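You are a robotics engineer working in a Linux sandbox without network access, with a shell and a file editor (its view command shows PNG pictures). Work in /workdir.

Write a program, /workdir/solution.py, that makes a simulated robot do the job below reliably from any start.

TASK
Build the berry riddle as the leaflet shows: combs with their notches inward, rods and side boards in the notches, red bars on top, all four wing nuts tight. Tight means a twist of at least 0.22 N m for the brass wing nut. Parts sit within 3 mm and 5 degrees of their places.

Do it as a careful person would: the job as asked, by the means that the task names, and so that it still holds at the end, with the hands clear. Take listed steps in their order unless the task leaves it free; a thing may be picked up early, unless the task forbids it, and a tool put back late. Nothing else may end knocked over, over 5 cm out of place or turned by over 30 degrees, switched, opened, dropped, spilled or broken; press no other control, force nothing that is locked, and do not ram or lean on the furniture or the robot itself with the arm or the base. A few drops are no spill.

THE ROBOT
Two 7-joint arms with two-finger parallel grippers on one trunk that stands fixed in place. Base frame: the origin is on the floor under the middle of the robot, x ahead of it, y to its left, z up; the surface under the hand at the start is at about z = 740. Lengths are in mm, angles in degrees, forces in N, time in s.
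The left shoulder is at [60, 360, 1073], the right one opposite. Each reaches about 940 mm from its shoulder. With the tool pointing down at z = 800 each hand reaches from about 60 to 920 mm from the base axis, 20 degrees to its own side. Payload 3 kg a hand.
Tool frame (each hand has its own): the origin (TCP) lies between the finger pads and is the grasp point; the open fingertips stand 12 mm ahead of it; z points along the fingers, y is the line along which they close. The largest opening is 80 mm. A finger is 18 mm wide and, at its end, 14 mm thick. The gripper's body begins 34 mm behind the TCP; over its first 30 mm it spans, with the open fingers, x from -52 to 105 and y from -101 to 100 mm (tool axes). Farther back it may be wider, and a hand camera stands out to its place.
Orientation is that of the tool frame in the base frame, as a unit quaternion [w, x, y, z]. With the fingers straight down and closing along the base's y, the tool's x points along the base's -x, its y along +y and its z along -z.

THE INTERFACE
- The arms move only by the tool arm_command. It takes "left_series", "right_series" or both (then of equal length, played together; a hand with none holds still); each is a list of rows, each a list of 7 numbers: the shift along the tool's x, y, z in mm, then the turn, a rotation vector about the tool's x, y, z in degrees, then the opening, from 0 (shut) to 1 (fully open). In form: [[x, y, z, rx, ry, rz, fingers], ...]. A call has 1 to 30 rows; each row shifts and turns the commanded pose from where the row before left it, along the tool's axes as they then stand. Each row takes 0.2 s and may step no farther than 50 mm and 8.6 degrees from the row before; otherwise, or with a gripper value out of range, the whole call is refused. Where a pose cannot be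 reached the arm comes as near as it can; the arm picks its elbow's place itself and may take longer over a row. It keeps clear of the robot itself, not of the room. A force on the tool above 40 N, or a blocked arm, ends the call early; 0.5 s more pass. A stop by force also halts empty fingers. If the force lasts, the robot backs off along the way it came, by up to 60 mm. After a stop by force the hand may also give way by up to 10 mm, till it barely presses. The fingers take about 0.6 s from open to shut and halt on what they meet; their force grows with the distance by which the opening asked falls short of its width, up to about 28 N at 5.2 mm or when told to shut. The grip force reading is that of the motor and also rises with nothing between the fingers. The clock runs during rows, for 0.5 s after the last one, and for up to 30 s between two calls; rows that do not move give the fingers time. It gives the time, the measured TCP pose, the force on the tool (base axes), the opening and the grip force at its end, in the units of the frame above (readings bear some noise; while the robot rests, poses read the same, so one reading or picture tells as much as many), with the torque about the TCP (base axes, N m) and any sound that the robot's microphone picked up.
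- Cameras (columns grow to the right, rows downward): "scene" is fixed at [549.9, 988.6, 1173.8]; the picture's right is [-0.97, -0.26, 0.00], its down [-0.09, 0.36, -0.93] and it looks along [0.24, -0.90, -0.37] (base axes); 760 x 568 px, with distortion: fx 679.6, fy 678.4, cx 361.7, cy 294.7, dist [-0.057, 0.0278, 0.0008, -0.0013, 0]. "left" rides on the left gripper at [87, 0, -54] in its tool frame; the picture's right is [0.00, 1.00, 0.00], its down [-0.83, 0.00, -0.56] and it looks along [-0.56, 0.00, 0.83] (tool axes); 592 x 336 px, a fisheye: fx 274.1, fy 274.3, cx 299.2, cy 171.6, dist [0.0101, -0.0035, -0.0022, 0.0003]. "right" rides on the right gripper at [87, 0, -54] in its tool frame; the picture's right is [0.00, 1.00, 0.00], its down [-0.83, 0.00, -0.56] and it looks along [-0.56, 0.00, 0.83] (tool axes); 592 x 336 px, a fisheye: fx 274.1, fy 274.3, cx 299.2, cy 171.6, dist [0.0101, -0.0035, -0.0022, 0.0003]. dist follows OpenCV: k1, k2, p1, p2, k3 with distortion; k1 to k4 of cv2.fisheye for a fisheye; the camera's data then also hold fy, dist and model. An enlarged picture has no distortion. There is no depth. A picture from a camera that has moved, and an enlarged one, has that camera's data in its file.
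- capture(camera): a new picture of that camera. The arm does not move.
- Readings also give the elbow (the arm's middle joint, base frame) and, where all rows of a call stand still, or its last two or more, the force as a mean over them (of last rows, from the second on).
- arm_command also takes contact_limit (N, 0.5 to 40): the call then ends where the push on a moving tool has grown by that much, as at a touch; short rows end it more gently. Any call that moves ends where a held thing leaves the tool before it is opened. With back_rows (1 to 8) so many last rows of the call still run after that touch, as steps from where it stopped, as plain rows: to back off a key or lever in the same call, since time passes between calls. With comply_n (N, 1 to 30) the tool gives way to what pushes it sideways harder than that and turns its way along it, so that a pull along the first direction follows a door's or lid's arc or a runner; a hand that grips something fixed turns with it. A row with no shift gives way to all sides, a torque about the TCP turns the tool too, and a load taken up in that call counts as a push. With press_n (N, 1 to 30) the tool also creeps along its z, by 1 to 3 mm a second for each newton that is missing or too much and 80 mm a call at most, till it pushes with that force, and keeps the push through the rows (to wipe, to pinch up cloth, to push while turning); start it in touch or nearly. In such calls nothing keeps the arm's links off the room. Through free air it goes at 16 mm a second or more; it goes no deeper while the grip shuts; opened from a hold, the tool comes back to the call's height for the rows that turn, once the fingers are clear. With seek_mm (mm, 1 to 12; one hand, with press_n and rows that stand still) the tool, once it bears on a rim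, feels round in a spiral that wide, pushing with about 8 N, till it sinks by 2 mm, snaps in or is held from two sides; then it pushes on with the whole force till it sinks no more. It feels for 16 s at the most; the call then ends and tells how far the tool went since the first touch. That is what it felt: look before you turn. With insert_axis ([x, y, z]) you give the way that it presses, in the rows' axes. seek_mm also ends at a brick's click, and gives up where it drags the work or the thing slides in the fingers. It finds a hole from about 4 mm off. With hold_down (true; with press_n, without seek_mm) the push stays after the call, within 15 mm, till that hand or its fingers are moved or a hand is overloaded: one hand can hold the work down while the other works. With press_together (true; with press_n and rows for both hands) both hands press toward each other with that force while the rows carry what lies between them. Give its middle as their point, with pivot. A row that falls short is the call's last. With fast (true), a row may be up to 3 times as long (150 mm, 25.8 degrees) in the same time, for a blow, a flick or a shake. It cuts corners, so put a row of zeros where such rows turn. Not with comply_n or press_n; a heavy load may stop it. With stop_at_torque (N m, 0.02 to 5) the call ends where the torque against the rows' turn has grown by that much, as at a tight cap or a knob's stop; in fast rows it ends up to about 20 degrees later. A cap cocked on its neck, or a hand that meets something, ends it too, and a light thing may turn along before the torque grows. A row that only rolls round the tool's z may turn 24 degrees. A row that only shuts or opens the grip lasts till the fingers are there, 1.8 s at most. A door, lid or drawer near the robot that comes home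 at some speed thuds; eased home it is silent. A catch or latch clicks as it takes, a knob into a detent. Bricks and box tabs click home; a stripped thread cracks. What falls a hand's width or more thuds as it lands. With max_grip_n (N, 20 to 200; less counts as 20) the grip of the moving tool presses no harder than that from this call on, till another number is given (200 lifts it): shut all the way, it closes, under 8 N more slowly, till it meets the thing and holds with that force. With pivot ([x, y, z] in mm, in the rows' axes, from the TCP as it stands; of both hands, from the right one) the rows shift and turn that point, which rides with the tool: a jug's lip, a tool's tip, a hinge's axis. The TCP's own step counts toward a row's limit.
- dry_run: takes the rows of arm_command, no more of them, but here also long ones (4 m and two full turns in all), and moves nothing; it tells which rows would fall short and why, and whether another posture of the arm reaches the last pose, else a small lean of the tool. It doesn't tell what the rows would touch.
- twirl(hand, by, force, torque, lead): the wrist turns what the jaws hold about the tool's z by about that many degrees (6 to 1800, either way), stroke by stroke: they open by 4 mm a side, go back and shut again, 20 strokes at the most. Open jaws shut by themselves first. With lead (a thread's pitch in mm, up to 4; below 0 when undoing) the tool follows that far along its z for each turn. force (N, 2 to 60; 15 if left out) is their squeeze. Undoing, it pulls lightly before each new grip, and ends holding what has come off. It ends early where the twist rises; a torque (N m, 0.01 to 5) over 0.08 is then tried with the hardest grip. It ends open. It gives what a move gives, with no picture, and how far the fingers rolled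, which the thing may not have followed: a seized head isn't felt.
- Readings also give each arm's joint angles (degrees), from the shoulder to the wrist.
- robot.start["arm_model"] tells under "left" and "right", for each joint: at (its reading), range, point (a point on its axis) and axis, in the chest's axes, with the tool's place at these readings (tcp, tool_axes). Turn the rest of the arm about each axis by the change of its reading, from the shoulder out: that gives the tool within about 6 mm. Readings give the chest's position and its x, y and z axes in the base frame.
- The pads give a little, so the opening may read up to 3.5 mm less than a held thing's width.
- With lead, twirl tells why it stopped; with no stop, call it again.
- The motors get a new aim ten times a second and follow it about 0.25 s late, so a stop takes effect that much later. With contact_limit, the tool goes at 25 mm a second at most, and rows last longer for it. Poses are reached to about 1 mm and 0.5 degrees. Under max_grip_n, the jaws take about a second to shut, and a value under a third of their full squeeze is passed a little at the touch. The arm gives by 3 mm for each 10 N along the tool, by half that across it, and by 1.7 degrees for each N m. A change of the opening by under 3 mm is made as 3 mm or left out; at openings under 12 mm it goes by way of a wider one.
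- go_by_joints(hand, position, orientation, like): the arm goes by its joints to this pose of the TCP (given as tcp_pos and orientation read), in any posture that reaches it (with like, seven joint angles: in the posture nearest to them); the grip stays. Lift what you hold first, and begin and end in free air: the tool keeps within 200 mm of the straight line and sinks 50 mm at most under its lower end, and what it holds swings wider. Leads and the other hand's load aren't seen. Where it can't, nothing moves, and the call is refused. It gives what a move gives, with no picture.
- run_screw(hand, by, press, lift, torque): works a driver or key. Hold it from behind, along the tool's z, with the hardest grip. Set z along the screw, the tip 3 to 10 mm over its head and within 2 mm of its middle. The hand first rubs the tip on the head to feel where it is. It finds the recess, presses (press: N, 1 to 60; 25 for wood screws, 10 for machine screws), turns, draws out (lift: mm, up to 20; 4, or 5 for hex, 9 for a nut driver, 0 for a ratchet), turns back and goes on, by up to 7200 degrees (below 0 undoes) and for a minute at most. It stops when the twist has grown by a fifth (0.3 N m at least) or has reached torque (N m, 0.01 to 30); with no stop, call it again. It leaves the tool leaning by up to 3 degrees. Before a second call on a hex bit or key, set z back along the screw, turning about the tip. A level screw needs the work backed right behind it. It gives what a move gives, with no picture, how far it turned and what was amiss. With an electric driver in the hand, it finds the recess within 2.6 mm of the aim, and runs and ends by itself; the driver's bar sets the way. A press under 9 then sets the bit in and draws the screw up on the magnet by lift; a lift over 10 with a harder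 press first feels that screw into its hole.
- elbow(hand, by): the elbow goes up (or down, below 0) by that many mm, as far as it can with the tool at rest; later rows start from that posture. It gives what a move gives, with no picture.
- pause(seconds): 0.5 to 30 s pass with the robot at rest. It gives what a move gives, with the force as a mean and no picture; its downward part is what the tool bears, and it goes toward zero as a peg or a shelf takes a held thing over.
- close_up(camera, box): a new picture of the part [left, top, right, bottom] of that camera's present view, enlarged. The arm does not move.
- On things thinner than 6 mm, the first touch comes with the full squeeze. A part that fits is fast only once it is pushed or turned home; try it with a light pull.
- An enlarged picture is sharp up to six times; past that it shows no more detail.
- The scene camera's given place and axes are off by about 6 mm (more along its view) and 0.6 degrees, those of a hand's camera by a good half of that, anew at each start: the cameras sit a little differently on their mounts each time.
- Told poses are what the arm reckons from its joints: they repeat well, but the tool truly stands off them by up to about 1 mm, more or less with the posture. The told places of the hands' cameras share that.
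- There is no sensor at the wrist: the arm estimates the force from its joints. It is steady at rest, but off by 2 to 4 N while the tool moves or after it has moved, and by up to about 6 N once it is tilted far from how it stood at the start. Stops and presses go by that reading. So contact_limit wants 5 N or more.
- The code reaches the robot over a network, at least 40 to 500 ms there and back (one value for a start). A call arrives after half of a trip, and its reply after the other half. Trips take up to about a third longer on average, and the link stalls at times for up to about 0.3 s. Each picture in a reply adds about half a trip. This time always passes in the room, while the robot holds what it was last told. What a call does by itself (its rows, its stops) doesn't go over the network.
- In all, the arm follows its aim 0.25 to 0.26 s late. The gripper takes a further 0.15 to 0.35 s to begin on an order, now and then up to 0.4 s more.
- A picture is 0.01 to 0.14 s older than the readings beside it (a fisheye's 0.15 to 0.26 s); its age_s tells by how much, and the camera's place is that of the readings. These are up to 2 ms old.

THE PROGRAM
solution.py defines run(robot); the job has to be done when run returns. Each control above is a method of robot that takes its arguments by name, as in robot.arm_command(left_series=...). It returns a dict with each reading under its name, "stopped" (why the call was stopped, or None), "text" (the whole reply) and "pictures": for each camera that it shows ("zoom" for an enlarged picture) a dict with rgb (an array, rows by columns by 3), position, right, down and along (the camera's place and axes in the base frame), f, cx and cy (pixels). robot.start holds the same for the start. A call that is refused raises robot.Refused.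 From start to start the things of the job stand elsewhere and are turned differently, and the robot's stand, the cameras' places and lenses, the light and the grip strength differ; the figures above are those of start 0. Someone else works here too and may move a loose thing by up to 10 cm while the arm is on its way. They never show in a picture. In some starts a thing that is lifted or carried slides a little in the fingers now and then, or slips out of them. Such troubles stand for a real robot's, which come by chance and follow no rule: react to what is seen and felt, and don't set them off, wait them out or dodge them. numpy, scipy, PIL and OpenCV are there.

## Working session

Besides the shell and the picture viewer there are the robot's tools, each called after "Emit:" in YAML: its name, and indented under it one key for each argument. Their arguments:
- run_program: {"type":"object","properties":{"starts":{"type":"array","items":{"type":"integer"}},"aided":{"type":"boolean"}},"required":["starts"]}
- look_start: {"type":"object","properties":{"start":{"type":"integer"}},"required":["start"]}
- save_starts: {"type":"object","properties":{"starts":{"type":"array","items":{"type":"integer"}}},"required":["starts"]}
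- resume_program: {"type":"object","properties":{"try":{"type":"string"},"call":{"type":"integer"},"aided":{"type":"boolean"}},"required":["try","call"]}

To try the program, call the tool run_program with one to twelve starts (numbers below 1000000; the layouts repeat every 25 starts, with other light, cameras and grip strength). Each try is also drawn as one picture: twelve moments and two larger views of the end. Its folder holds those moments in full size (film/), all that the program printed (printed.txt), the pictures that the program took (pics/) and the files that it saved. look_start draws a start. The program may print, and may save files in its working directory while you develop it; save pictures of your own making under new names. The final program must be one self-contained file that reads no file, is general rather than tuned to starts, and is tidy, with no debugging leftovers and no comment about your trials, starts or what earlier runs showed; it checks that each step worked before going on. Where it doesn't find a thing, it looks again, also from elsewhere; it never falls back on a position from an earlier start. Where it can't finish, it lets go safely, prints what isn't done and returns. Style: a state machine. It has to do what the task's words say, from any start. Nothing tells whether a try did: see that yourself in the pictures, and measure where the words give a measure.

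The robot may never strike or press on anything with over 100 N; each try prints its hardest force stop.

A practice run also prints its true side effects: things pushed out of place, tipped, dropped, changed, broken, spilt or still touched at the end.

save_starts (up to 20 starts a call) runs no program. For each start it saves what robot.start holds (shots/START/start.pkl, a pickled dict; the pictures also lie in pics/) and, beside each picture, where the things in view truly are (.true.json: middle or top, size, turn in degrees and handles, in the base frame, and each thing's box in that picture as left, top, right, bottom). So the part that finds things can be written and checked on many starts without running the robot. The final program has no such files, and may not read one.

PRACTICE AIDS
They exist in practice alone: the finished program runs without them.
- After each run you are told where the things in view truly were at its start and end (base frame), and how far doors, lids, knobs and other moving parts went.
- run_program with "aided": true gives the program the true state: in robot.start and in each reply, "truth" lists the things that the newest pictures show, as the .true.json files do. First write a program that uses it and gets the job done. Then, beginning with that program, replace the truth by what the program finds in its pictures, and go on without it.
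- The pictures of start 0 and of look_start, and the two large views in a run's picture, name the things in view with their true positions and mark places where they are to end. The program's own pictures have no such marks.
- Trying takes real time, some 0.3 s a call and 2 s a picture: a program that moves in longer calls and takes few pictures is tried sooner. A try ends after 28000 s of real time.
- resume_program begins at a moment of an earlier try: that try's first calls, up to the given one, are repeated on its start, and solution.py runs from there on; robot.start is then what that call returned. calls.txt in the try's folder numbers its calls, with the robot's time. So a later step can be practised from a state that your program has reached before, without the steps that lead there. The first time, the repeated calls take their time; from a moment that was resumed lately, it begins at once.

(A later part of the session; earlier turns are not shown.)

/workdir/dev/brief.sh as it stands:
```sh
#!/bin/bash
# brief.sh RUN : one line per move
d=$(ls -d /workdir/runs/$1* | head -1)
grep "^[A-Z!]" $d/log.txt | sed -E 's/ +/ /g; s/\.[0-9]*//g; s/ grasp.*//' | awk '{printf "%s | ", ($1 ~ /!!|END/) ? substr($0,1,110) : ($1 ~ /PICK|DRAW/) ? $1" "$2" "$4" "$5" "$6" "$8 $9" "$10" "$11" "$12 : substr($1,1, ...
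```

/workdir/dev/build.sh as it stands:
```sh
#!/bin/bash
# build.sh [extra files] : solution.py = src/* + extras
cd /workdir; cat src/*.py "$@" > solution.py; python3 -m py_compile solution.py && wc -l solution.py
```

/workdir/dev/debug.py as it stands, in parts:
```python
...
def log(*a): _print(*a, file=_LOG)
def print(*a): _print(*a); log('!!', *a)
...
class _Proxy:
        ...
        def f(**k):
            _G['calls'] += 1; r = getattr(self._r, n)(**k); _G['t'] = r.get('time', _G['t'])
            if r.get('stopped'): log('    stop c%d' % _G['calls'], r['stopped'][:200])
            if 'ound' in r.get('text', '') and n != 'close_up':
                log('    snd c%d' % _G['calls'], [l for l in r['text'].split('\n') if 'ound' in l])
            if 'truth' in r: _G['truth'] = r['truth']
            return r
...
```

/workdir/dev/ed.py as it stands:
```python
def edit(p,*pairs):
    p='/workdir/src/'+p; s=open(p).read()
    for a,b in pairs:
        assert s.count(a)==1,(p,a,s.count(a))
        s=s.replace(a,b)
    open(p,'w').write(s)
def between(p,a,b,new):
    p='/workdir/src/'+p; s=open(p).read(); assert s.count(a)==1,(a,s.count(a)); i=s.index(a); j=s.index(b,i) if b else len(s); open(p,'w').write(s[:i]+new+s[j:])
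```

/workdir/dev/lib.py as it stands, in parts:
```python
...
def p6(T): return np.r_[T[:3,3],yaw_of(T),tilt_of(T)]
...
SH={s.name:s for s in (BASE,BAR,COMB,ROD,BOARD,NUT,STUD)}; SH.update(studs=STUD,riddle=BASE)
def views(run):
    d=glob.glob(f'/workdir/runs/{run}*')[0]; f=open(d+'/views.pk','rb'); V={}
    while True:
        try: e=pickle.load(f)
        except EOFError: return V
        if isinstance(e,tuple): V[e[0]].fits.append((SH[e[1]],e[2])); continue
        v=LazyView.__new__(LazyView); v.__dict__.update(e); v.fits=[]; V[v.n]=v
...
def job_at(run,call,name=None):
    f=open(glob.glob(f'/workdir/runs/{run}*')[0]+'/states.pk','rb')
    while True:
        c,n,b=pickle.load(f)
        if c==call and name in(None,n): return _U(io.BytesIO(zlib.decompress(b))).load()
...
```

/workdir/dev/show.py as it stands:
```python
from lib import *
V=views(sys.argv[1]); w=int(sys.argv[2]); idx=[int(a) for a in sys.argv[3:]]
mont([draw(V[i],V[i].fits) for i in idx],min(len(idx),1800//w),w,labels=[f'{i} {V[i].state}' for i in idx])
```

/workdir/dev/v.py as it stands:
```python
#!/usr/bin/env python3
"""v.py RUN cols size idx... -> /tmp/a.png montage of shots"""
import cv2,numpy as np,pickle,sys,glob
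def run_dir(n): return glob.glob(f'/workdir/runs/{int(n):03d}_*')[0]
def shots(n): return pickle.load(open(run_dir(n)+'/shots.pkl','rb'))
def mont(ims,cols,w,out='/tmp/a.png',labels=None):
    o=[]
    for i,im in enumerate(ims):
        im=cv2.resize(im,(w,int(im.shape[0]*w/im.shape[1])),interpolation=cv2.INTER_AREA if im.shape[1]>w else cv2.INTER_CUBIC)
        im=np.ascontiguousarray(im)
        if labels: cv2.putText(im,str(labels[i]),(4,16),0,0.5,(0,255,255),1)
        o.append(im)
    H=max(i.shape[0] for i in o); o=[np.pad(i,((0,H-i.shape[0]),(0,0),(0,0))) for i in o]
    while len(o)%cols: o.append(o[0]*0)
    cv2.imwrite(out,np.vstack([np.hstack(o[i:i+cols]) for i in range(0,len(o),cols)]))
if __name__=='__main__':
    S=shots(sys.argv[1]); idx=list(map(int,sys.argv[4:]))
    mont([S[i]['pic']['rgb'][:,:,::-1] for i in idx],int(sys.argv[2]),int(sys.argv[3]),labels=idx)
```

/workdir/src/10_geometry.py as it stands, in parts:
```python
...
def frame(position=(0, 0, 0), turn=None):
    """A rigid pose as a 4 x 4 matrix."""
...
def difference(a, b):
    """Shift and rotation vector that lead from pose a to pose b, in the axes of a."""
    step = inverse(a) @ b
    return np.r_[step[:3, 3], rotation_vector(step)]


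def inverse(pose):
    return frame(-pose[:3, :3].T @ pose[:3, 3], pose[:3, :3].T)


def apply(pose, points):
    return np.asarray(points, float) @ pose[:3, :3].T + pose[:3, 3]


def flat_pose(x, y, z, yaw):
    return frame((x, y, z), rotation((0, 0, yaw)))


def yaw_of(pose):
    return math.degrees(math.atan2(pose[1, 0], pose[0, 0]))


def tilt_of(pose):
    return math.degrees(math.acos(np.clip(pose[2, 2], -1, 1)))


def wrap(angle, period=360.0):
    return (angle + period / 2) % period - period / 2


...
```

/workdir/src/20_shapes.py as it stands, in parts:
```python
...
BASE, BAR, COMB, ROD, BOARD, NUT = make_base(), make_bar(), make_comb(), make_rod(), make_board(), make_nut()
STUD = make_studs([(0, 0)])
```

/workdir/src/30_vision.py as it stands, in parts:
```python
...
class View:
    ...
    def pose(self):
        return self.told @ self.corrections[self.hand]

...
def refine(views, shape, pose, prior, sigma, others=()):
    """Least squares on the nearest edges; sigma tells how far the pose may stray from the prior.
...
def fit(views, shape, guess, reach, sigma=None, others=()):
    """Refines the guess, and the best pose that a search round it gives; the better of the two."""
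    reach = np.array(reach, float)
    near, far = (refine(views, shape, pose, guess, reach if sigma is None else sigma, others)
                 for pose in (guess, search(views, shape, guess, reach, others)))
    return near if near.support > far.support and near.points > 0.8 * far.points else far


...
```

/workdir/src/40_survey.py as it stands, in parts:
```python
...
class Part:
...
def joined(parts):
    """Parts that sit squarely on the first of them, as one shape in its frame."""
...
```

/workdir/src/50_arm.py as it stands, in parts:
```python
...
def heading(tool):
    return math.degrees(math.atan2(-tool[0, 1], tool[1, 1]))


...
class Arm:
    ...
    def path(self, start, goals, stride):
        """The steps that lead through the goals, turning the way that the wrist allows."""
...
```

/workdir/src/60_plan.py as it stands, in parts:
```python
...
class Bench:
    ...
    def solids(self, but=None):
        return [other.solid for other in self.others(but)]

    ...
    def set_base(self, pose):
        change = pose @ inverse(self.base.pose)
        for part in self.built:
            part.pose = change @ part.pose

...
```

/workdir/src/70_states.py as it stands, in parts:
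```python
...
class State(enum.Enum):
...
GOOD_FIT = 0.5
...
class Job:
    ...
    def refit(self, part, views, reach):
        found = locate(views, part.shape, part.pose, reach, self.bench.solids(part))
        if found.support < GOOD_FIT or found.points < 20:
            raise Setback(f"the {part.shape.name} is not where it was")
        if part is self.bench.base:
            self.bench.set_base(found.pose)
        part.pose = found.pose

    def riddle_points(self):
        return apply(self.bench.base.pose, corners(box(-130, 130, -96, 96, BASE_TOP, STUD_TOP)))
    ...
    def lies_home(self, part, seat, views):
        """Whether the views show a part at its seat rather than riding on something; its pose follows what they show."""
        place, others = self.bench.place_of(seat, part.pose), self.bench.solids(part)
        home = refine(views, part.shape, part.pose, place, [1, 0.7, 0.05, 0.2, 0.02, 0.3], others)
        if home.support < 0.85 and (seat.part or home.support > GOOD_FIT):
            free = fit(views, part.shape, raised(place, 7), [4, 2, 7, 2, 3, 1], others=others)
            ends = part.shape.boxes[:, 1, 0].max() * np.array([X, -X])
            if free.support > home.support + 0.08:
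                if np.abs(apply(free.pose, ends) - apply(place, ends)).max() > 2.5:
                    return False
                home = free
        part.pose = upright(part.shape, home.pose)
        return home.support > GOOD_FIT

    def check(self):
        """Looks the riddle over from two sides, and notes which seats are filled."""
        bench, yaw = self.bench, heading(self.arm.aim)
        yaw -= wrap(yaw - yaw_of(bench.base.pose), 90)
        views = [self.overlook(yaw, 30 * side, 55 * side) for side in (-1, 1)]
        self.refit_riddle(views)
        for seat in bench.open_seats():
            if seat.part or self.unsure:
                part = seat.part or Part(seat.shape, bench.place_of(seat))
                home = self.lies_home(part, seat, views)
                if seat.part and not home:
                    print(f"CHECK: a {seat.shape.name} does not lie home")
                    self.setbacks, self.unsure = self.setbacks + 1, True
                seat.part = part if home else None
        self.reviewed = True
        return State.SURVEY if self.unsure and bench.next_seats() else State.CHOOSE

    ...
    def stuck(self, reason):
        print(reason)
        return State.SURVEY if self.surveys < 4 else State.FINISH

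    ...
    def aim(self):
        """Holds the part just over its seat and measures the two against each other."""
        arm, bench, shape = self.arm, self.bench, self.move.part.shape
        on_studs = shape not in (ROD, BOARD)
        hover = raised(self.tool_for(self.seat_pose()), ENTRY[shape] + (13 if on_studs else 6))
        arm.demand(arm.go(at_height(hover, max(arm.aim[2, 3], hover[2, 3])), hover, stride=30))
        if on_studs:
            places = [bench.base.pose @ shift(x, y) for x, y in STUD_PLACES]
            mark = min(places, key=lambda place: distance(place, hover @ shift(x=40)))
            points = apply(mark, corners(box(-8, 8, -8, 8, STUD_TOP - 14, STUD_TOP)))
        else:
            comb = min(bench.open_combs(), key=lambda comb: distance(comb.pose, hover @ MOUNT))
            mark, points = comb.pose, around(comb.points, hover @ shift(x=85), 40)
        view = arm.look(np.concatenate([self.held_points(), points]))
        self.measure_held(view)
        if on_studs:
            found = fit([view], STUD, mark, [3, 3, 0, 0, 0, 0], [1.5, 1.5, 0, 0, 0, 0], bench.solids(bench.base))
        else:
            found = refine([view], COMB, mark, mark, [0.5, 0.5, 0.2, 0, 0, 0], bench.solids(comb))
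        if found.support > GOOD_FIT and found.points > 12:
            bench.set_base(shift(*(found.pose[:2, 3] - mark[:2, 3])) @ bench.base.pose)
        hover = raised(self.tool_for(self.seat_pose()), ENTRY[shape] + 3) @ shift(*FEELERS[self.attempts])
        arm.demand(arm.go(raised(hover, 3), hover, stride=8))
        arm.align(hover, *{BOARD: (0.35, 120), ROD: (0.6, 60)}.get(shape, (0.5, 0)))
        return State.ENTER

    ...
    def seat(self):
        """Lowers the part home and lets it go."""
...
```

```bash
cd /workdir; dev/brief.sh 021; n=$(grep -n '^!! CHECK' runs/021_start2/log.txt | head -1 | cut -d: -f1); sed -n "$((n-62)),$((n+14))p" runs/021_start2/log.txt | cut -c1-150
```

```text
CALc0 | CALc11 | SURc22 | CHOc31 | 
PICK c31 r54 right nut [666 -226 740 -2 | PARc42 | CHOc50 | 
PICK c50 r75 left board [687-1 740 92 0 | PARc61 | CHOc69 | 
PICK c69 r93 right board [634-55 740 81 0 | PARc80 | CHOc88 | 
DRAW_BASE c88 r111 right base [853-13 740 98 0 | SURc100 | CHOc109 | 
PICK c109 r150 right comb [813 -242 740 -178 | APPc120 | AIMc122 | ENTc125 | SEAc127 | CHEc132 | CHOc136 | 
PICK c136 r180 right comb [811 -199 740 0 | APPc146 | AIMc148 | ENTc151 | SEAc153 | CHEc158 | CHOc162 | 
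PICK c162 r210 left rod [770430 758 0 0 | APPc173 | AIMc175 | ENTc181 | SEAc183 | CHEc186 | CHOc190 | 
PICK c190 r237 left rod [770389 758 0 0 | APPc200 | AIMc202 | ENTc206 | SEAc208 | CHEc211 | CHOc215 | 
PICK c215 r263 left rod [770348 758 0 0 | APPc225 | AIMc227 | ENTc232 | SEAc234 | CHEc237 | CHOc241 | 
PICK c241 r290 left rod [770305 758 0 0 | APPc251 | AIMc253 | ENTc257 | SEAc259 | CHEc262 | CHOc266 | 
PICK c266 r319 left rod [770264 758 0 0 | APPc276 | AIMc278 | ENTc281 | SEAc283 | CHEc285 | CHOc289 | 
PICK c289 r348 left rod [770184 758 0 0 | APPc299 | AIMc301 | ENTc305 | SEAc307 | CHEc309 | CHOc313 | 
PICK c313 r373 left rod [770223 758 0 0 | APPc323 | AIMc325 | ENTc329 | SEAc331 | CHEc333 | CHOc337 | 
PICK c337 r399 left board [600295 740 90 0 | APPc347 | AIMc349 | ENTc353 | SEAc355 | CHEc358 | CHOc362 | 
PICK c362 r428 right board [682 -458 740 89 | APPc373 | AIMc375 | ENTc381 | SEAc383 | CHEc386 | CHOc390 | 
PICK c390 r461 right bar [811 -294 740 1 | APPc400 | AIMc402 | ENTc405 | SEAc410 | CHEc413 | !! CHECK: a rod does not lie home | SURc417 | SURc426 | CHOc435 | 
!! no way is found to fetch the next part | SURc435 | CHOc444 | 
!! no way is found to fetch the next part | SURc444 | CHOc453 | 
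!! no way is found to fetch the next part | FINc453 | !! Not done: a rod is not in its place | !! Not done: a bar is not in its place | !! Not done: a nut is not in its place | !! Not done: a nut is not in its place | !! Not done: a nut is not in its place | !! Not done: a nut is not in its place | END c454 t833 r548 {'left': array([-1, -1, 3, 0, -0, -0]), 'right': array([ 2, 0, -3 , 0 , 0, 0])} |
    refine v121 comb s0.87 n157 [-0.15 -0.34 -0.06  0.    0.   -0.  ]
    align [ 0.45 -0.12 -0.04  0.07 -0.27 -0.18] -> [ 0.35 -0.12 -0.05 -0.17 -0.03 -0.02] 3
ENTER c381 t694 r450
    sink 10.0 [ 0.08 -0.27 -0.23 -0.18 -0.07 -0.03] F [-0.9  0.2  0.8]
    fit v122 board s0.93 n142 [-0.32 -0.11 -0.69 -0.05  0.67 -0.03]
SEAT c383 t697 r453
    sink 5.1 [-0.26 -0.58 -0.41 -0.18 -0.4   0.05] F [-0.5  0.6  2.4]
CHECK c386 t702 r455
    fit v123 riddle s0.82 n1603 [ 0.1  -0.27 -0.5   0.07 -0.03  0.05]
    refine v123 riddle s0.80 n1573 [-0.02 -0.06 -0.08  0.   -0.   -0.02]
    refine v123 comb s0.65 n506 [ 0.03 -0.02 -0.01  0.    0.   -0.04]
    refine v123 comb s0.54 n160 [-0.03  0.36 -0.   -0.   -0.   -0.1 ]
    refine v123 rod s0.92 n479 [-0.56 -0.01 -0.11 -0.    0.   -0.09]
    refine v123 rod s0.94 n436 [ 0.25 -0.06 -0.07 -0.    0.   -0.  ]
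    refine v123 rod s0.89 n406 [ 0.1  -0.14 -0.06  0.    0.01 -0.06]
    refine v123 rod s0.56 n285 [ 0.42  0.02  0.   -0.    0.01 -0.12]
    fit v123 rod s0.58 n300 [ 0.5  -0.09 -6.81  0.    0.15 -0.05]
    refine v123 rod s0.94 n475 [ 0.45 -0.06 -0.08 -0.    0.   -0.02]
    refine v123 rod s0.96 n436 [-0.52  0.01 -0.08  0.   -0.01 -0.03]
    refine v123 rod s0.83 n402 [-0.19  0.15 -0.08 -0.   -0.01 -0.04]
    fit v123 rod s0.85 n404 [-0.86  0.02 -7.9   0.   -0.05 -0.11]
    refine v123 board s0.82 n484 [ 0.48  0.07 -0.11  0.05 -0.01  0.06]
    fit v123 board s0.84 n475 [ 1.08  0.08 -8.04  0.65  0.09  0.01]
    refine v123 board s0.81 n454 [ 0.12 -0.08 -0.07  0.23 -0.01 -0.2 ]
    fit v123 board s0.96 n522 [-0.32 -0.26 -7.99 -0.71  0.04 -0.08]
CHOOSE c390 t706 r461
PICK c390 t706 r461 right bar at [ 811.86 -294.05  740.      1.16    0.  ] to [ 682.02 -119.2   791.94    0.31    0.  ] grasp [-34.   0.  17.] gap 36 
    fit v125 bar s0.91 n260 [-0.19 -1.07 -0.66  0.03  0.15  0.06]
    refine v125 bar s0.96 n270 [-0.23 -0.   -0.    0.    0.   -0.  ]
    fit v126 bar s0.94 n198 [ 0.25  0.12 -0.39 -0.01 -0.07 -0.  ]
    refine v126 bar s0.93 n193 [-0.19  0.02 -0.   -0.   -0.   -0.  ]
    align [-0.37 -0.09  0.3   0.   -0.11  0.07] -> [-0.37 -0.09  0.3   0.   -0.11  0.07] 0
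    sink 41.0 [ 0.24  0.18 -0.   -0.    0.03  0.08] F [-0.8  0.2  0.2]
    shut 24.0 -> 23.8
    fit v127 bar s0.96 n163 [ 0.54  0.02 -0.17 -0.08 -0.35 -0.07]
APPROACH c400 t726 r471
    fit v128 riddle s0.83 n750 [ 0.44  0.37  0.35  0.15  0.23 -0.16]
    refine v128 riddle s0.81 n728 [-0.01 -0.24  0.01  0.    0.    0.09]
    refine v128 comb s0.73 n253 [-0.05  0.27 -0.   -0.    0.    0.25]
    refine v128 comb s0.71 n230 [ 0.1   0.23 -0.   -0.   -0.   -0.06]
AIM c402 t729 r475
    fit v129 bar s0.98 n165 [-0.12  0.05 -0.12  0.11  0.14  0.03]
    fit v129 stud s0.92 n24 [ 0.28  1.43  0.   -0.    0.   -0.  ]
    align [-0.56 -0.35 -0.04 -0.14 -0.09  0.22] -> [-0.56 -0.35 -0.04 -0.14 -0.09  0.22] 0
ENTER c405 t735 r479
    sink 13.0 [-0.38  0.53 -0.21 -0.11 -0.07  0.23] F [-0.7  3.7 -1.5]
    fit v130 bar s0.85 n145 [-0.03  0.01 -0.07  0.01  0.06  0.  ]
    sink 9.0 [-0.09  0.13 -0.31 -0.11 -0.07  0.23] F [-1.7  1.5 -0.5]
    fit v131 bar s0.86 n147 [-0.04  0.03  0.03  0.01  0.    0.02]
SEAT c410 t742 r485
    sink 19.3 [ 0.5   0.33 -0.43 -0.11 -0.07  0.23] F [-0.5  1.7  0.2]
CHECK c413 t748 r487
    fit v132 riddle s0.82 n1513 [-0.36 -0.98  0.33  0.29  0.19 -0.07]
    refine v132 riddle s0.81 n1498 [ 0.06 -0.51  0.02  0.    0.    0.08]
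    refine v132 rod s0.97 n151 [-0.56 -0.21  0.05 -0.   -0.01  0.22]
    refine v132 rod s0.99 n288 [-0.61  0.24  0.03  0.   -0.01 -0.06]
    refine v132 rod s1.00 n321 [-0.16  0.04  0.09  0.   -0.01 -0.01]
    refine v132 rod s0.95 n325 [-0.7   0.29  0.02  0.   -0.    0.08]
    refine v132 rod s0.98 n270 [-0.97  0.36  0.04 -0.   -0.01  0.  ]
    refine v132 rod s1.00 n299 [ 0.59  0.03  0.08 -0.    0.01  0.07]
    refine v132 rod s0.79 n351 [ 0.36 -0.1   0.1  -0.    0.01  0.05]
    fit v132 rod s0.94 n416 [-0.89  0.56 -4.8   0.    0.23 -0.17]
!! CHECK: a rod does not lie home
    refine v132 board s0.90 n302 [-0.66  0.8   0.1  -0.12  0.01  0.24]
    refine v132 board s0.93 n709 [-0.05  0.14  1.03  0.42 -0.04  0.11]
    refine v132 bar s0.88 n454 [-1.35 -0.16 -0.09  0.02 -0.    0.04]
    refine v132 bar s0.23 n105 [ 0.82  1.97 -0.02 -0.11 -0.   -0.15]
SURVEY c417 t752 r492
    found bar 856 -396 740 y22 t0; nut 618 -351 740 y12 t0; nut 600 -220 740 y121 t0; nut 659 -282 740 y-6 t0; nut 606 -274 740 y-6 t0
SURVEY c426 t768 r506
    found bar 856 -396 740 y22 t0; nut 618 -350 740 y13 t0; nut 658 -282 740 y-5 t0; nut 600 -220 740 y120 t0; nut 606 -274 740 y-6 t0
CHOOSE c435 t786 r519
!! no way is found to fetch the next part
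SURVEY c435 t786 r519
    found bar 856 -397 740 y22 t0; nut 659 -282 740 y175 t0; nut 618 -351 740 y12 t0; nut 606 -274 740 y-5 t0; nut 600 -220 740 y123 t0
CHOOSE c444 t807 r533
!! no way is found to fetch the next part
```

```bash
cd /workdir; python3 - <<'EOF'
import sys; sys.path.insert(0,'dev')
from ed import *
edit('70_states.py',("""            found = fit([view], STUD, mark, [3, 3, 0, 0, 0, 0], [1.5, 1.5, 0, 0, 0, 0], bench.solids(bench.base))
""","""            play = np.array([1, shape is NUT, 0, 0, 0, 0])   # a comb or a bar hides the stud's top
            found = fit([view], STUD, mark, 2.5 * play, play, bench.solids(bench.base))
"""),
("""        if home.support < 0.85 and (seat.part or home.support > GOOD_FIT):""","""        if home.support < 0.75 and (seat.part or home.support > GOOD_FIT):"""),
("""                if np.abs(apply(free.pose, ends) - apply(place, ends)).max() > 2.5:
                    return False
                home = free
""","""                if (np.abs(apply(inverse(place) @ free.pose, ends) - ends) > [3, 2.5, 4.5]).any():
                    return False
                home.support = free.support
"""),
("""        yaw -= wrap(yaw - yaw_of(bench.base.pose), 90)
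""","""        yaw += 90 * self.surveys - wrap(yaw - yaw_of(bench.base.pose), 90)
"""),
("""        return State.SURVEY if self.surveys < 4 else State.FINISH""","""        return State.RECOVER if self.surveys < 4 else State.FINISH"""),
)
EOF
cat > dev/r.py <<'EOF'
RESUME = ('/workdir/runs/021_start2', 413, 'CHECK')
EOF
dev/build.sh dev/debug.py dev/r.py
```

```text
1917 solution.py
```

Emit:
resume_program:
  try: "021_start2"
  call: 413

```text
start 2: the program ran to its end; ended at 1081 s after 150 calls; force stops 0; side effects: none; picture: runs/022_start2/film.png
truly, at the start (base frame, mm): riddle base middle [854.0, -14.0, 785.0], turned -81.0 degrees; birch rod middle [770.0, 429.0, 758.0], turned 0.0 degrees; birch rod middle [770.0, 388.0, 758.0], turned 0.0 degrees; birch rod middle [770.0, 347.0, 758.0], turned 0.0 degrees; birch rod middle [770.0, 304.0, 758.0], turned 0.0 degrees; birch rod middle [770.0, 263.0, 758.0], turned 0.0 degrees; birch rod middle [770.0, 222.0, 758.0], turned 0.0 degrees; birch rod middle [770.0, 183.0, 758.0], turned 0.0 degrees; notched comb middle [811.0, -201.0, 750.0], turned -90.0 degrees; side board middle [635.0, -56.0, 759.0], turned -98.0 degrees; clamp bar middle [812.0, -296.0, 753.0], turned -89.0 degrees; notched comb middle [813.0, -244.0, 750.0], turned 92.0 degrees; side board middle [687.0, -2.0, 759.0], turned -87.0 degrees; clamp bar middle [855.0, -398.0, 753.0], turned -68.0 degrees; brass wing nut middle [667.0, -227.0, 750.0], turned -4.0 degrees; brass wing nut middle [659.0, -282.0, 750.0], turned -6.0 degrees
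truly, at the end (base frame, mm): riddle base middle [681.0, -1.0, 785.0], turned -90.0 degrees; birch rod middle [733.0, -2.0, 786.0], turned -90.0 degrees; birch rod middle [699.0, -2.0, 786.0], turned -90.0 degrees; birch rod middle [665.0, -2.0, 786.0], turned -90.0 degrees; birch rod middle [630.0, -2.0, 786.0], turned -90.0 degrees; birch rod middle [716.0, -2.0, 786.0], turned -90.0 degrees; birch rod middle [648.0, -2.0, 786.0], turned 90.0 degrees; birch rod middle [682.0, -2.0, 786.0], turned 90.0 degrees; notched comb middle [682.0, -120.0, 782.0], turned -90.0 degrees; side board middle [748.0, -1.0, 799.0], turned -90.0 degrees; clamp bar middle [680.0, -120.0, 805.0], turned -90.0 degrees; notched comb middle [682.0, 118.0, 782.0], turned 90.0 degrees; side board middle [616.0, -1.0, 799.0], turned -90.0 degrees; clamp bar middle [680.0, 118.0, 805.0], turned -90.0 degrees; brass wing nut middle [600.0, -220.0, 750.0], turned -60.0 degrees; brass wing nut middle [659.0, -282.0, 750.0], turned -6.0 degrees
CHECK: a bar does not lie home
no way is found to fetch the next part
CHECK: the riddle is not where it was
CHECK: the riddle is not where it was
CHECK: the riddle is not where it was
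CHECK: the riddle is not where it was
CHECK: the riddle is not where it was
CHECK: the riddle is not where it was
CHECK: the riddle is not where it was
CHECK: the riddle is not where it was
CHECK: the riddle is not where it was
CHECK: the riddle is not where it was
CHECK: the riddle is not where it was
CHECK: the riddle is not where it was
CHECK: the riddle is not where it was
CHECK: the riddle is not where it was
CHECK: the riddle is not where it was
CHECK: the riddle is not where it was
CHECK: the riddle is not where it was
CHECK: the riddle is not where it was
CHECK: the riddle is not where it was
CHECK: the riddle is not where it was
CHECK: the riddle is not where it was
CHECK: the riddle is not where it was
CHECK: the riddle is not where it was
CHECK: the riddle is not where it was
CHECK: the riddle is not where it was
Not done: a bar is not in its place.
Not done: a nut is not in its place.
Not done: a nut is not in its place.
Not done: a nut is not in its place.
Not done: a nut is not in its place.
```

```bash
cd /workdir; n=$(grep -n '^!! CHECK' runs/022_start2/log.txt | head -1 | cut -d: -f1); sed -n "$((n-36)),$((n+22))p" runs/022_start2/log.txt | cut -c1-150; grep -c . runs/022_start2/log.txt; ./py dev/show.py 022 600 7 8 9 10 11 20
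```

```text
    refine v4 bar s0.99 n208 [-0.2   0.01 -0.    0.   -0.   -0.  ]
    align [-0.55 -0.18  0.63 -0.13  0.09 -0.16] -> [-0.55 -0.18  0.63 -0.13  0.09 -0.16] 0
    sink 41.0 [-0.3   0.11  0.4  -0.15  0.12 -0.18] F [-0.2  1.6  2.4]
    shut 24.0 -> 23.8
    fit v5 bar s0.99 n168 [ 0.09  0.02 -0.23  0.01 -0.29  0.11]
APPROACH c427 t771 r15
    fit v6 riddle s0.80 n642 [ 0.11  0.31 -0.18 -0.12  0.02 -0.02]
    refine v6 riddle s0.80 n660 [-0.02 -0.07 -0.   -0.    0.    0.  ]
AIM c429 t775 r19
    fit v7 bar s0.86 n144 [ 0.01 -0.03 -0.27  0.02  0.14  0.06]
    fit v7 stud s1.00 n22 [ 0.67 -0.    0.   -0.    0.    0.  ]
    align [-0.49 -0.3  -0.55 -0.03  0.33 -0.26] -> [-0.49 -0.3  -0.55 -0.03  0.33 -0.26] 0
ENTER c432 t781 r23
    sink 13.0 [-0.33 -0.09 -0.31  0.1   0.29 -0.23] F [1.1 1.2 0.9]
    fit v8 bar s0.87 n148 [-0.08  0.03 -0.11  0.01  0.09  0.02]
    sink 9.0 [ 0.03 -0.12 -0.51  0.1   0.06  0.12] F [ 0.1 -1.1  0.9]
    fit v9 bar s0.87 n147 [ 0.01 -0.06  0.01  0.01 -0.04 -0.11]
SEAT c437 t788 r29
    sink 19.3 [-0.49 -0.43 -0.78  0.1   0.18  0.  ] F [-2.3  1.8  0.2]
CHECK c440 t794 r33
    fit v10 riddle s0.64 n1111 [-1.9   0.92 -2.15 -1.    0.    0.17]
    refine v10 riddle s0.58 n1012 [ 0.7   0.64 -0.01 -0.    0.   -0.03]
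    refine v10 rod s0.96 n137 [ 0.05 -0.11 -0.01 -0.   -0.    0.16]
    refine v10 rod s0.98 n257 [-0.14  0.27 -0.03 -0.   -0.   -0.01]
    refine v10 rod s1.00 n292 [-0.53 -0.05 -0.04 -0.   -0.   -0.14]
    refine v10 rod s0.96 n204 [ 0.19 -0.59 -0.05 -0.01 -0.   -0.16]
    refine v10 rod s0.98 n248 [ 0.36  0.44 -0.02 -0.   -0.   -0.05]
    refine v10 rod s1.00 n274 [-0.11 -0.17 -0.03  0.    0.   -0.05]
    refine v10 rod s0.96 n397 [ 0.39  0.06 -0.04  0.01 -0.   -0.2 ]
    refine v10 board s0.77 n253 [ 0.42  1.85 -0.04 -0.08 -0.   -0.1 ]
    refine v10 board s0.50 n332 [ 0.86  0.68 -0.06  0.22 -0.   -0.1 ]
    fit v10 board s0.93 n581 [ 0.29 -0.92 -9.17 -1.54 -0.1  -0.09]
    refine v10 bar s0.48 n286 [-1.13  0.39  0.06 -0.16  0.   -0.15]
    fit v10 bar s0.93 n396 [  0.06  -1.42 -10.76   0.53  -0.02  -0.07]
    refine v10 bar s0.42 n221 [ 0.06  1.25 -0.02 -0.02 -0.   -0.4 ]
    fit v10 bar s0.83 n313 [  1.17   3.14 -10.45  -0.08  -0.03  -0.22]
!! CHECK: a bar does not lie home
SURVEY c444 t798 r38
    found nut 618 -351 740 y13 t0; nut 659 -282 740 y175 t0; nut 600 -219 740 y121 t0; nut 606 -274 740 y175 t0
SURVEY c453 t815 r49
    found nut 658 -281 740 y-4 t0; nut 600 -219 740 y121 t0; nut 617 -350 740 y13 t0; nut 606 -274 740 y-5 t0
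CHOOSE c462 t832 r61
!! no way is found to fetch the next part
RECOVER c462 t832 r61
CHECK c462 t832 r61
    fit v20 riddle s0.32 n582 [ 0.53  7.49  0.17  0.56 -0.21 -0.21]
    refine v20 riddle s0.38 n677 [ 0.07  1.9   0.01  0.   -0.    0.15]
!! CHECK: the riddle is not where it was
RECOVER c466 t844 r67
CHECK c466 t844 r67
    fit v22 riddle s0.37 n694 [ 0.05  1.13 -1.71  0.29  0.25 -0.33]
    refine v22 riddle s0.40 n731 [-0.65  0.43  0.01 -0.   -0.    0.03]
!! CHECK: the riddle is not where it was
RECOVER c470 t853 r73
CHECK c470 t853 r73
    fit v24 riddle s0.31 n567 [ 0.36  7.8  -0.31  0.44 -0.06 -0.01]
    refine v24 riddle s0.36 n649 [-0.01  1.81  0.    0.   -0.   -0.03]
!! CHECK: the riddle is not where it was
RECOVER c474 t863 r78
192
```

View /tmp/a.png

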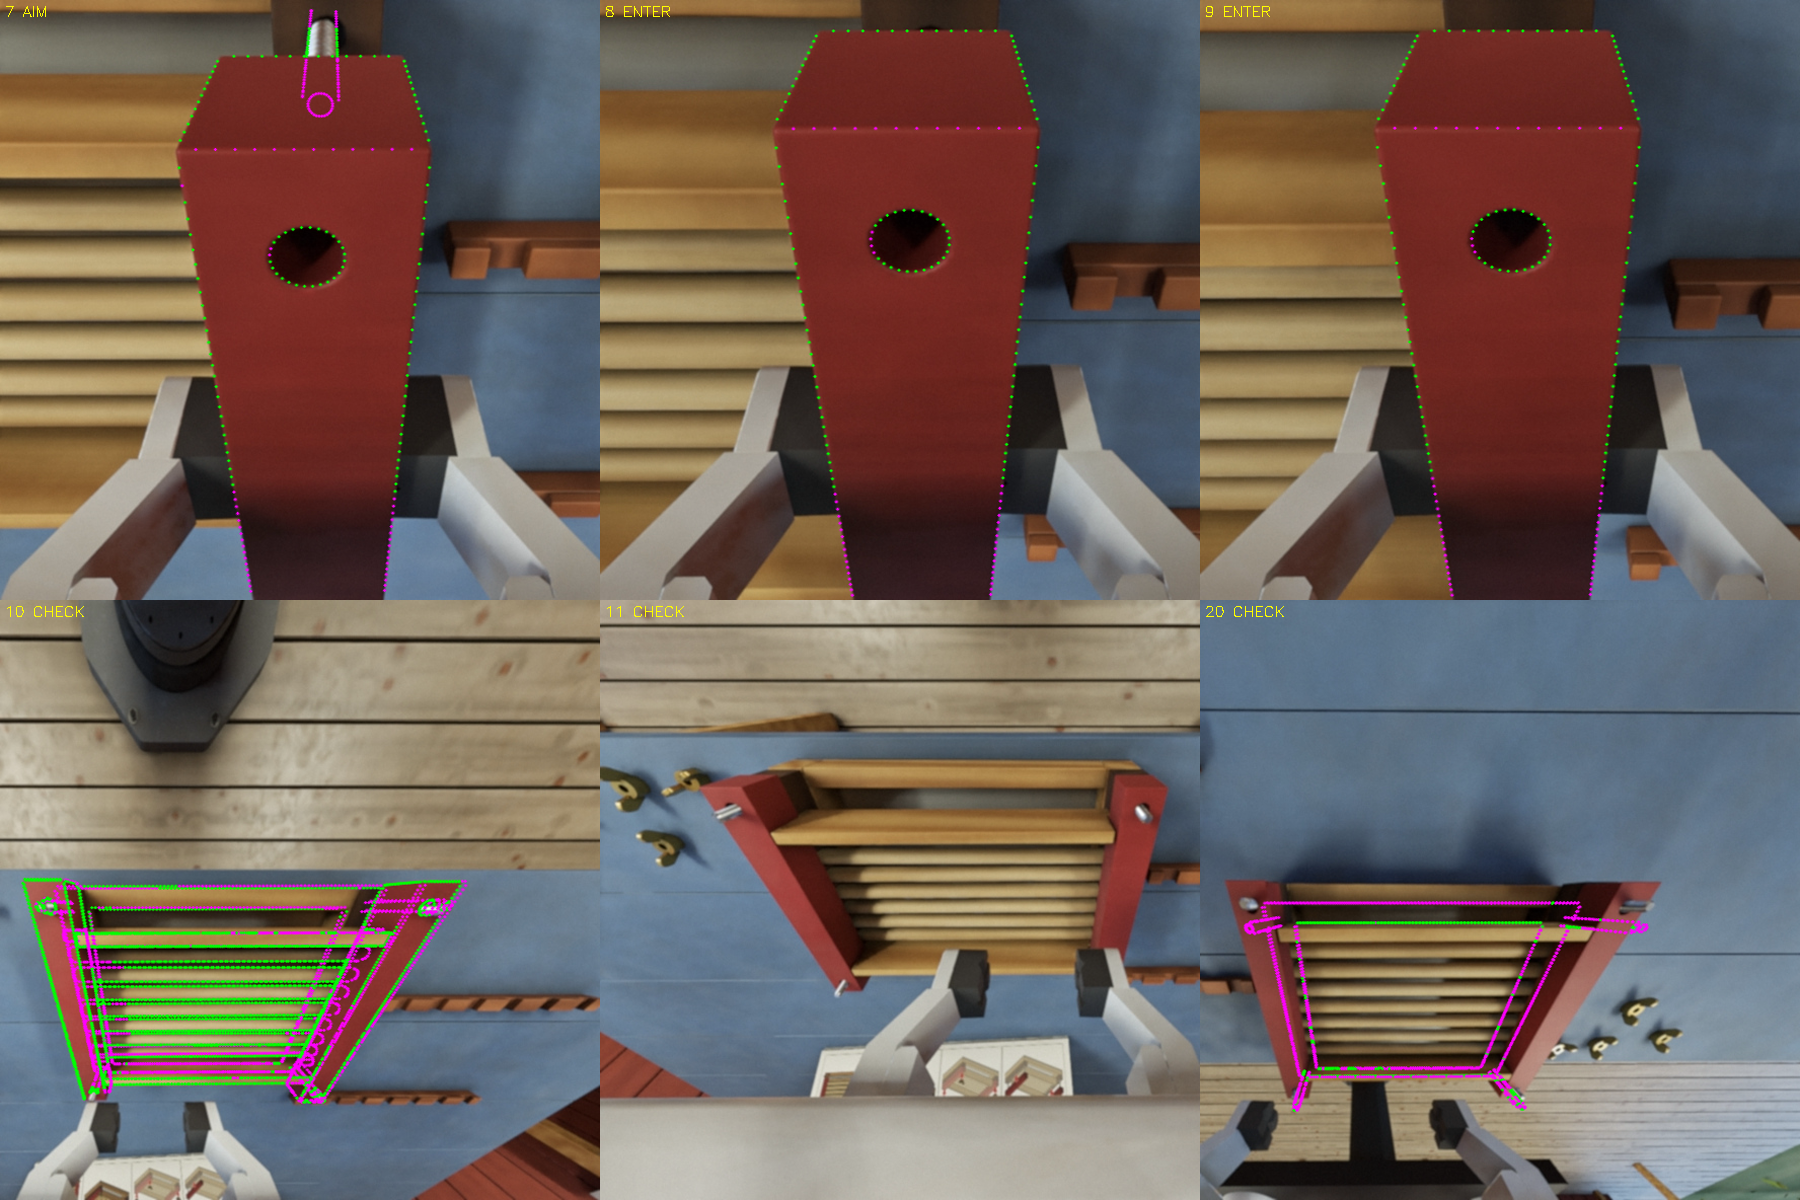

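```bash
cd /workdir; cat > /tmp/t.py <<'EOF'
from lib import *
V=views('022'); J=job_at('022',440,'CHECK'); B=J.bench
for v in V.values(): v.corrections=J.arms[0].corrections
S=joined(B.built); print(p6(B.base.pose))
for i in (1,2,6,10,11,20,21,22,23,24,25):
    v=V[i]; f=fit([v],S,B.base.pose,[10,10,6,1.5,1.5,2],others=[])
    d=difference(f.pose,B.base.pose); 
    print(i,v.hand,'tool',p6(v.tool)[:3],'h%.0f'%heading(v.tool),'s%.2f'%f.support,p6(f.pose),'f%.0f'%v.f,v.centre,v.size)
EOF
./py /tmp/t.py; ls runs/022_start2/pics | head -12; cat runs/022_start2/pics/$(ls runs/022_start2/pics | grep json | sed -n 12p)
```

```text
[681.01  -0.19 740.    90.24   0.  ]
1 right tool [682.69 -55.39 915.28] h0 s0.75 [680.18  -2.52 739.11  90.25   0.  ] f203 [155.4 435.3] [592 592]
2 right tool [622.6   54.64 915.4 ] h0 s0.69 [683.2   -3.24 735.07  89.98   0.  ] f277 [433.  270.5] [592 592]
6 right tool [653.51  -0.62 914.68] h1 s0.48 [679.53  -0.79 737.91  90.84   0.  ] f260 [306. 314.] [592 592]
10 right tool [683.91 -54.83 915.04] h0 s0.80 [679.7   -2.18 739.78  90.12   0.  ] f204 [154.4 436.2] [592 592]
11 right tool [623.31  54.89 914.84] h0 s0.74 [682.55   2.33 735.06  89.78   0.  ] f276 [433.3 264.7] [592 592]
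20 right tool [677.88  53.76 914.93] h-180 s0.64 [682.87   1.18 738.31  89.95   0.  ] f203 [156.3 434.4] [592 592]
21 right tool [738.49 -55.98 915.32] h-180 s0.67 [679.53  -2.36 735.82  89.53   0.  ] f273 [435.5 260.7] [592 592]
22 right tool [683.   -56.01 915.38] h1 s0.78 [679.8   -2.27 739.37  90.12   0.  ] f203 [156.3 434.4] [592 592]
23 right tool [621.29  53.2  915.25] h1 s0.63 [680.35   0.73 737.36  90.32   0.  ] f273 [433.3 262.8] [592 592]
24 right tool [677.3   54.06 915.21] h-180 s0.66 [682.73   1.18 738.08  90.07   0.  ] f203 [155.4 435.3] [592 592]
25 right tool [738.43 -56.05 914.76] h-180 s0.60 [682.14  -2.01 737.62  90.04   0.  ] f271 [435.5 260.9] [592 592]
461_zoom.json
461_zoom.png
463_zoom.json
463_zoom.png
465_zoom.json
465_zoom.png
467_zoom.json
467_zoom.png
474_zoom.json
474_zoom.png
476_zoom.json
476_zoom.png
{"position": [614.6, -110.3, 1124.0], "right": [-0.0043, 1.0, -0.0009], "down": [0.829, 0.0041, 0.5593], "along": [0.5593, 0.0017, -0.829], "f": 354.2, "cx": 300.0, "cy": 401.4, "age_s": 0.198}
```

```bash
cd /workdir; sed -n '436,446p' runs/021_start2/calls.txt; sed -n '413,419p' runs/020_start1/calls.txt; head -40 runs/022_start2/calls.txt | tail -3; cat > /tmp/t.py <<'EOF'
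from lib import *
V=views('021'); J=job_at('021',413,'CHECK'); B=J.bench
for v in V.values(): v.corrections=J.arms[0].corrections
print({k:difference(np.eye(4),c) for k,c in J.arms[0].corrections.items()})
for i,v in V.items():
    if v.state not in('APPROACH','CHECK'): continue
    P=[Part(SH[n],p) for n,p in v.parts]; base=P[0]
    built=[p for p in P if abs(p.pose[2,3]-786)<15 and p.pose[2,3]>765 and p.shape is not NUT and tilt_of(p.pose)<2]
    oth=([(SH[v.part].boxes,v.tool@v.held)] if v.held is not None else [])
    S=joined([base]+built); g=base.pose
    f=fit([v],S,g,[5,5,5,0,0,1],others=oth); l=refine([v],S,flat_pose(*f.pose[:2,3],740,yaw_of(f.pose)),g,[9,9,.01,0,0,2],oth)
    print(i,v.state[:3],v.hand,len(built),p6(v.tool)[:2].round(),'h%.0f'%heading(v.tool),'free %.2f'%f.support,p6(f.pose)[:4],'level %.2f'%l.support,p6(l.pose)[[0,1,3]])
EOF
./py /tmp/t.py; sed -n 1,16p runs/021_start2/log.txt | cut -c1-150
```

```text
436 794.6 s arm_command
437 794.8 s close_up
438 797.5 s arm_command
439 797.7 s close_up
440 800.9 s arm_command
441 804.5 s arm_command
442 804.7 s close_up
443 807.4 s arm_command
444 807.6 s close_up
445 814.1 s arm_command
446 814.3 s close_up
413 770.3 s arm_command
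414 774.4 s arm_command
415 774.5 s close_up
416 776.5 s arm_command
417 776.7 s close_up
418 783.1 s arm_command
419 783.3 s close_up
38 99.7 s arm_command
39 101.0 s arm_command
40 102.6 s arm_command
{'left': array([-1.75, -1.04,  3.63,  0.13, -0.07, -0.08]), 'right': array([ 2.35,  0.75, -3.5 ,  0.3 ,  0.19,  0.08])}
40 APP right 0 [653.  -0.] h-0 free 0.79 [681.12  -1.   739.76  89.99] level 0.81 [681.09  -0.96  90.  ]
43 CHE right 1 [683. -56.] h-0 free 0.83 [680.47  -0.68 740.26  90.05] level 0.83 [680.51  -0.65  90.05]
44 CHE right 1 [623.  54.] h0 free 0.79 [681.02   0.07 740.97  90.02] level 0.81 [681.17  -0.35  90.02]
48 APP right 1 [709.  -1.] h180 free 0.91 [681.48  -0.29 740.91  90.06] level 0.86 [681.31  -0.43  90.09]
51 CHE right 2 [680.  54.] h-180 free 0.87 [681.6   -0.76 740.29  90.16] level 0.84 [681.57  -0.86  90.17]
52 CHE right 2 [740. -55.] h-180 free 0.91 [681.18  -1.19 741.02  90.12] level 0.80 [680.83  -0.38  90.14]
56 APP left 2 [681.  26.] h-90 free 0.94 [681.21  -0.62 740.3   89.92] level 0.93 [681.21  -0.62  89.92]
59 CHE left 3 [626.  -4.] h-90 free 0.94 [681.49  -0.8  740.19  89.9 ] level 0.94 [681.53  -0.78  89.9 ]
60 CHE left 3 [736.  56.] h-90 free 0.92 [681.43  -1.16 740.21  89.97] level 0.92 [681.39  -1.18  89.98]
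64 APP left 3 [681.  26.] h-90 free 0.90 [681.06  -1.03 740.11  89.94] level 0.90 [681.06  -1.04  89.94]
67 CHE left 4 [626.  -4.] h-90 free 0.93 [681.22  -0.62 740.03  89.93] level 0.93 [681.23  -0.61  89.93]
68 CHE left 4 [736.  56.] h-90 free 0.89 [681.45  -1.04 739.98  90.  ] level 0.89 [681.46  -1.04  90.  ]
72 APP left 4 [681.  26.] h-90 free 0.92 [681.24  -1.   740.36  89.95] level 0.91 [681.23  -1.01  89.95]
75 CHE left 5 [626.  -4.] h-90 free 0.93 [681.48  -0.72 740.3   89.97] level 0.92 [681.55  -0.68  89.97]
76 CHE left 5 [736.  56.] h-90 free 0.90 [681.6   -1.05 740.1   90.02] level 0.90 [681.58  -1.07  90.03]
80 APP left 5 [681.  26.] h-90 free 0.91 [681.32  -0.93 740.21  89.98] level 0.91 [681.32  -0.94  89.98]
83 CHE left 6 [626.  -4.] h-90 free 0.92 [681.39  -0.68 740.21  90.  ] level 0.91 [681.44  -0.65  90.  ]
84 CHE left 6 [736.  56.] h-90 free 0.89 [681.57  -1.27 740.19  90.03] level 0.88 [681.53  -1.3   90.04]
88 APP left 6 [681.  27.] h-89 free 0.92 [681.32  -0.5  739.98  90.  ] level 0.92 [681.32  -0.5   90.  ]
91 CHE left 7 [626.  -4.] h-90 free 0.93 [681.2   -0.99 740.35  90.  ] level 0.92 [681.29  -0.94  90.01]
92 CHE left 7 [736.  56.] h-90 free 0.89 [681.69  -1.02 740.06  90.09] level 0.89 [681.67  -1.03  90.09]
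96 APP left 7 [681.  26.] h-89 free 0.92 [681.27  -1.04 739.87  90.01] level 0.93 [681.26  -1.03  90.01]
99 CHE left 8 [626.  -4.] h-90 free 0.93 [681.19  -0.82 740.29  90.05] level 0.93 [681.27  -0.78  90.05]
100 CHE left 8 [736.  56.] h-90 free 0.88 [681.38  -1.16 739.94  90.08] level 0.88 [681.4   -1.16  90.07]
104 APP left 8 [681.  26.] h-90 free 0.92 [681.29  -0.77 740.08  90.01] level 0.92 [681.29  -0.76  90.01]
107 CHE left 9 [625.  -4.] h-90 free 0.92 [681.15  -0.86 740.28  90.11] level 0.91 [681.23  -0.82  90.12]
108 CHE left 9 [736.  56.] h-90 free 0.87 [681.2   -1.08 740.05  90.13] level 0.87 [681.19  -1.09  90.13]
112 APP left 9 [681.  26.] h-90 free 0.92 [680.99  -0.88 739.94  90.08] level 0.92 [680.99  -0.88  90.08]
115 CHE left 10 [626.  -4.] h-90 free 0.93 [681.33  -0.72 740.32  90.07] level 0.91 [681.41  -0.68  90.07]
116 CHE left 10 [736.  56.] h-90 free 0.88 [681.38  -1.3  739.63  90.15] level 0.88 [681.49  -1.23  90.13]
120 APP right 10 [682. -29.] h90 free 0.81 [681.18  -0.95 739.83  90.28] level 0.81 [681.18  -0.96  90.28]
123 CHE right 11 [737.   1.] h90 free 0.86 [681.54  -1.29 739.72  90.33] level 0.85 [681.62  -1.25  90.34]
124 CHE right 11 [627. -59.] h90 free 0.83 [681.13  -0.24 739.85  90.3 ] level 0.83 [681.09  -0.17  90.3 ]
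128 APP right 11 [654.  -1.] h0 free 0.83 [681.15  -0.81 740.29  90.25] level 0.80 [681.26  -0.76  90.24]
132 CHE right 12 [683. -55.] h0 free 0.89 [680.95  -1.2  740.46  90.2 ] level 0.88 [681.08  -1.18  90.2 ]
133 CHE right 12 [622.  55.] h0 free 0.79 [681.49  -0.42 740.    90.23] level 0.79 [681.62  -0.51  90.22]
CALIBRATE c0 t0 r0
    found base 854 -11 744 y99 t0
    fit v1 base s0.98 n678 [ 0.01  0.01  0.02 -0.   -0.01  0.  ]
    fit v2 base s0.94 n742 [-1.95  2.28 -0.35  0.28 -0.13  0.02]
    fit v3 base s0.83 n585 [-0.32  0.3  -0.24  0.1  -0.13  0.09]
    fit v4 base s0.88 n621 [-1.98 -2.11 -0.01  0.18  0.25  0.  ]
    fit v5 base s0.99 n694 [-4.8   0.89 -0.24  0.35  0.17 -0.02]
CALIBRATE c11 t22 r13
    found base 856 -17 740 y99 t0
    fit v6 base s0.96 n672 [ 0.04 -0.98 -2.22 -0.35 -0.03 -0.01]
    fit v7 base s0.86 n677 [ 0.65  5.13 -3.62  0.3   0.23 -0.13]
    fit v8 base s0.85 n614 [ 0.14 -0.2  -2.78 -0.29  0.06 -0.04]
    fit v9 base s0.78 n606 [ 5.97 -1.99 -1.72 -0.23 -0.34 -0.13]
    fit v10 base s0.96 n639 [ 7.85  2.45 -3.69  0.18 -0.41 -0.05]
SURVEY c22 t50 r27
    fit v11 base s0.84 n1827 [ 0.31 -0.31  0.44 -0.04 -0.01 -0.19]
```

```bash
cd /workdir; python3 - <<'EOF'
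import sys; sys.path.insert(0,'dev')
from ed import *
edit('60_plan.py',("""        change = pose @ inverse(self.base.pose)
        for part in self.built:
""","""        change, self.base.pose = pose @ inverse(self.base.pose), pose
        for part in self.built[1:]:
"""))
edit('70_states.py',("""        if part is self.bench.base:
            self.bench.set_base(found.pose)
        part.pose = found.pose
""","""        if part is self.bench.base:
            self.bench.set_base(found.pose)
        else:
            part.pose = found.pose
"""))
EOF
cat > dev/r.py <<'EOF'
RESUME = ('/workdir/runs/021_start2', 413, 'CHECK')
def patch_job(job):
    for p in job.bench.parts:
        u, s, vt = np.linalg.svd(p.pose[:3, :3]); log(s); p.pose = frame(p.pose[:3, 3], u @ vt)
EOF
dev/build.sh dev/debug.py dev/r.py
```

```text
1921 solution.py
```

Emit:
resume_program:
  try: "021_start2"
  call: 413

```text
start 2: the program ran to its end; ended at 1656 s after 433 calls; force stops 0; side effects: none; picture: runs/023_start2/film.png
truly, at the start (base frame, mm): riddle base middle [854.0, -14.0, 785.0], turned -81.0 degrees; birch rod middle [770.0, 429.0, 758.0], turned 0.0 degrees; birch rod middle [770.0, 388.0, 758.0], turned 0.0 degrees; birch rod middle [770.0, 347.0, 758.0], turned 0.0 degrees; birch rod middle [770.0, 304.0, 758.0], turned 0.0 degrees; birch rod middle [770.0, 263.0, 758.0], turned 0.0 degrees; birch rod middle [770.0, 222.0, 758.0], turned 0.0 degrees; birch rod middle [770.0, 183.0, 758.0], turned 0.0 degrees; notched comb middle [811.0, -201.0, 750.0], turned -90.0 degrees; side board middle [635.0, -56.0, 759.0], turned -98.0 degrees; clamp bar middle [812.0, -296.0, 753.0], turned -89.0 degrees; notched comb middle [813.0, -244.0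, 750.0], turned 92.0 degrees; side board middle [687.0, -2.0, 759.0], turned -87.0 degrees; clamp bar middle [855.0, -398.0, 753.0], turned -68.0 degrees; brass wing nut middle [667.0, -227.0, 750.0], turned -4.0 degrees; brass wing nut middle [659.0, -282.0, 750.0], turned -6.0 degrees
truly, at the end (base frame, mm): riddle base middle [682.0, 0.0, 785.0], turned -91.0 degrees; birch rod middle [734.0, -1.0, 786.0], turned -90.0 degrees; birch rod middle [700.0, -2.0, 786.0], turned -90.0 degrees; birch rod middle [666.0, -1.0, 786.0], turned -90.0 degrees; birch rod middle [632.0, 0.0, 786.0], turned -90.0 degrees; birch rod middle [717.0, -1.0, 786.0], turned -90.0 degrees; birch rod middle [649.0, -1.0, 786.0], turned 90.0 degrees; birch rod middle [683.0, -1.0, 786.0], turned 90.0 degrees; notched comb middle [682.0, -119.0, 782.0], turned -91.0 degrees; side board middle [749.0, -1.0, 799.0], turned -90.0 degrees; clamp bar middle [680.0, -118.0, 805.0], turned -91.0 degrees; notched comb middle [683.0, 118.0, 782.0], turned 89.0 degrees; side board middle [617.0, 0.0, 799.0], turned -90.0 degrees; clamp bar middle [683.0, 118.0, 805.0], turned -91.0 degrees; brass wing nut middle [601.0, 119.0, 828.0], turned -64.0 degrees; brass wing nut middle [767.0, 117.0, 828.0], turned -9.0 degrees
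TIGHTEN: the nut is not seen on its stud
no way is found to fetch the next part
CHECK: a rod does not lie home
no way is found to fetch the next part
no way is found to fetch the next part
Not done: a nut is not in its place.
```

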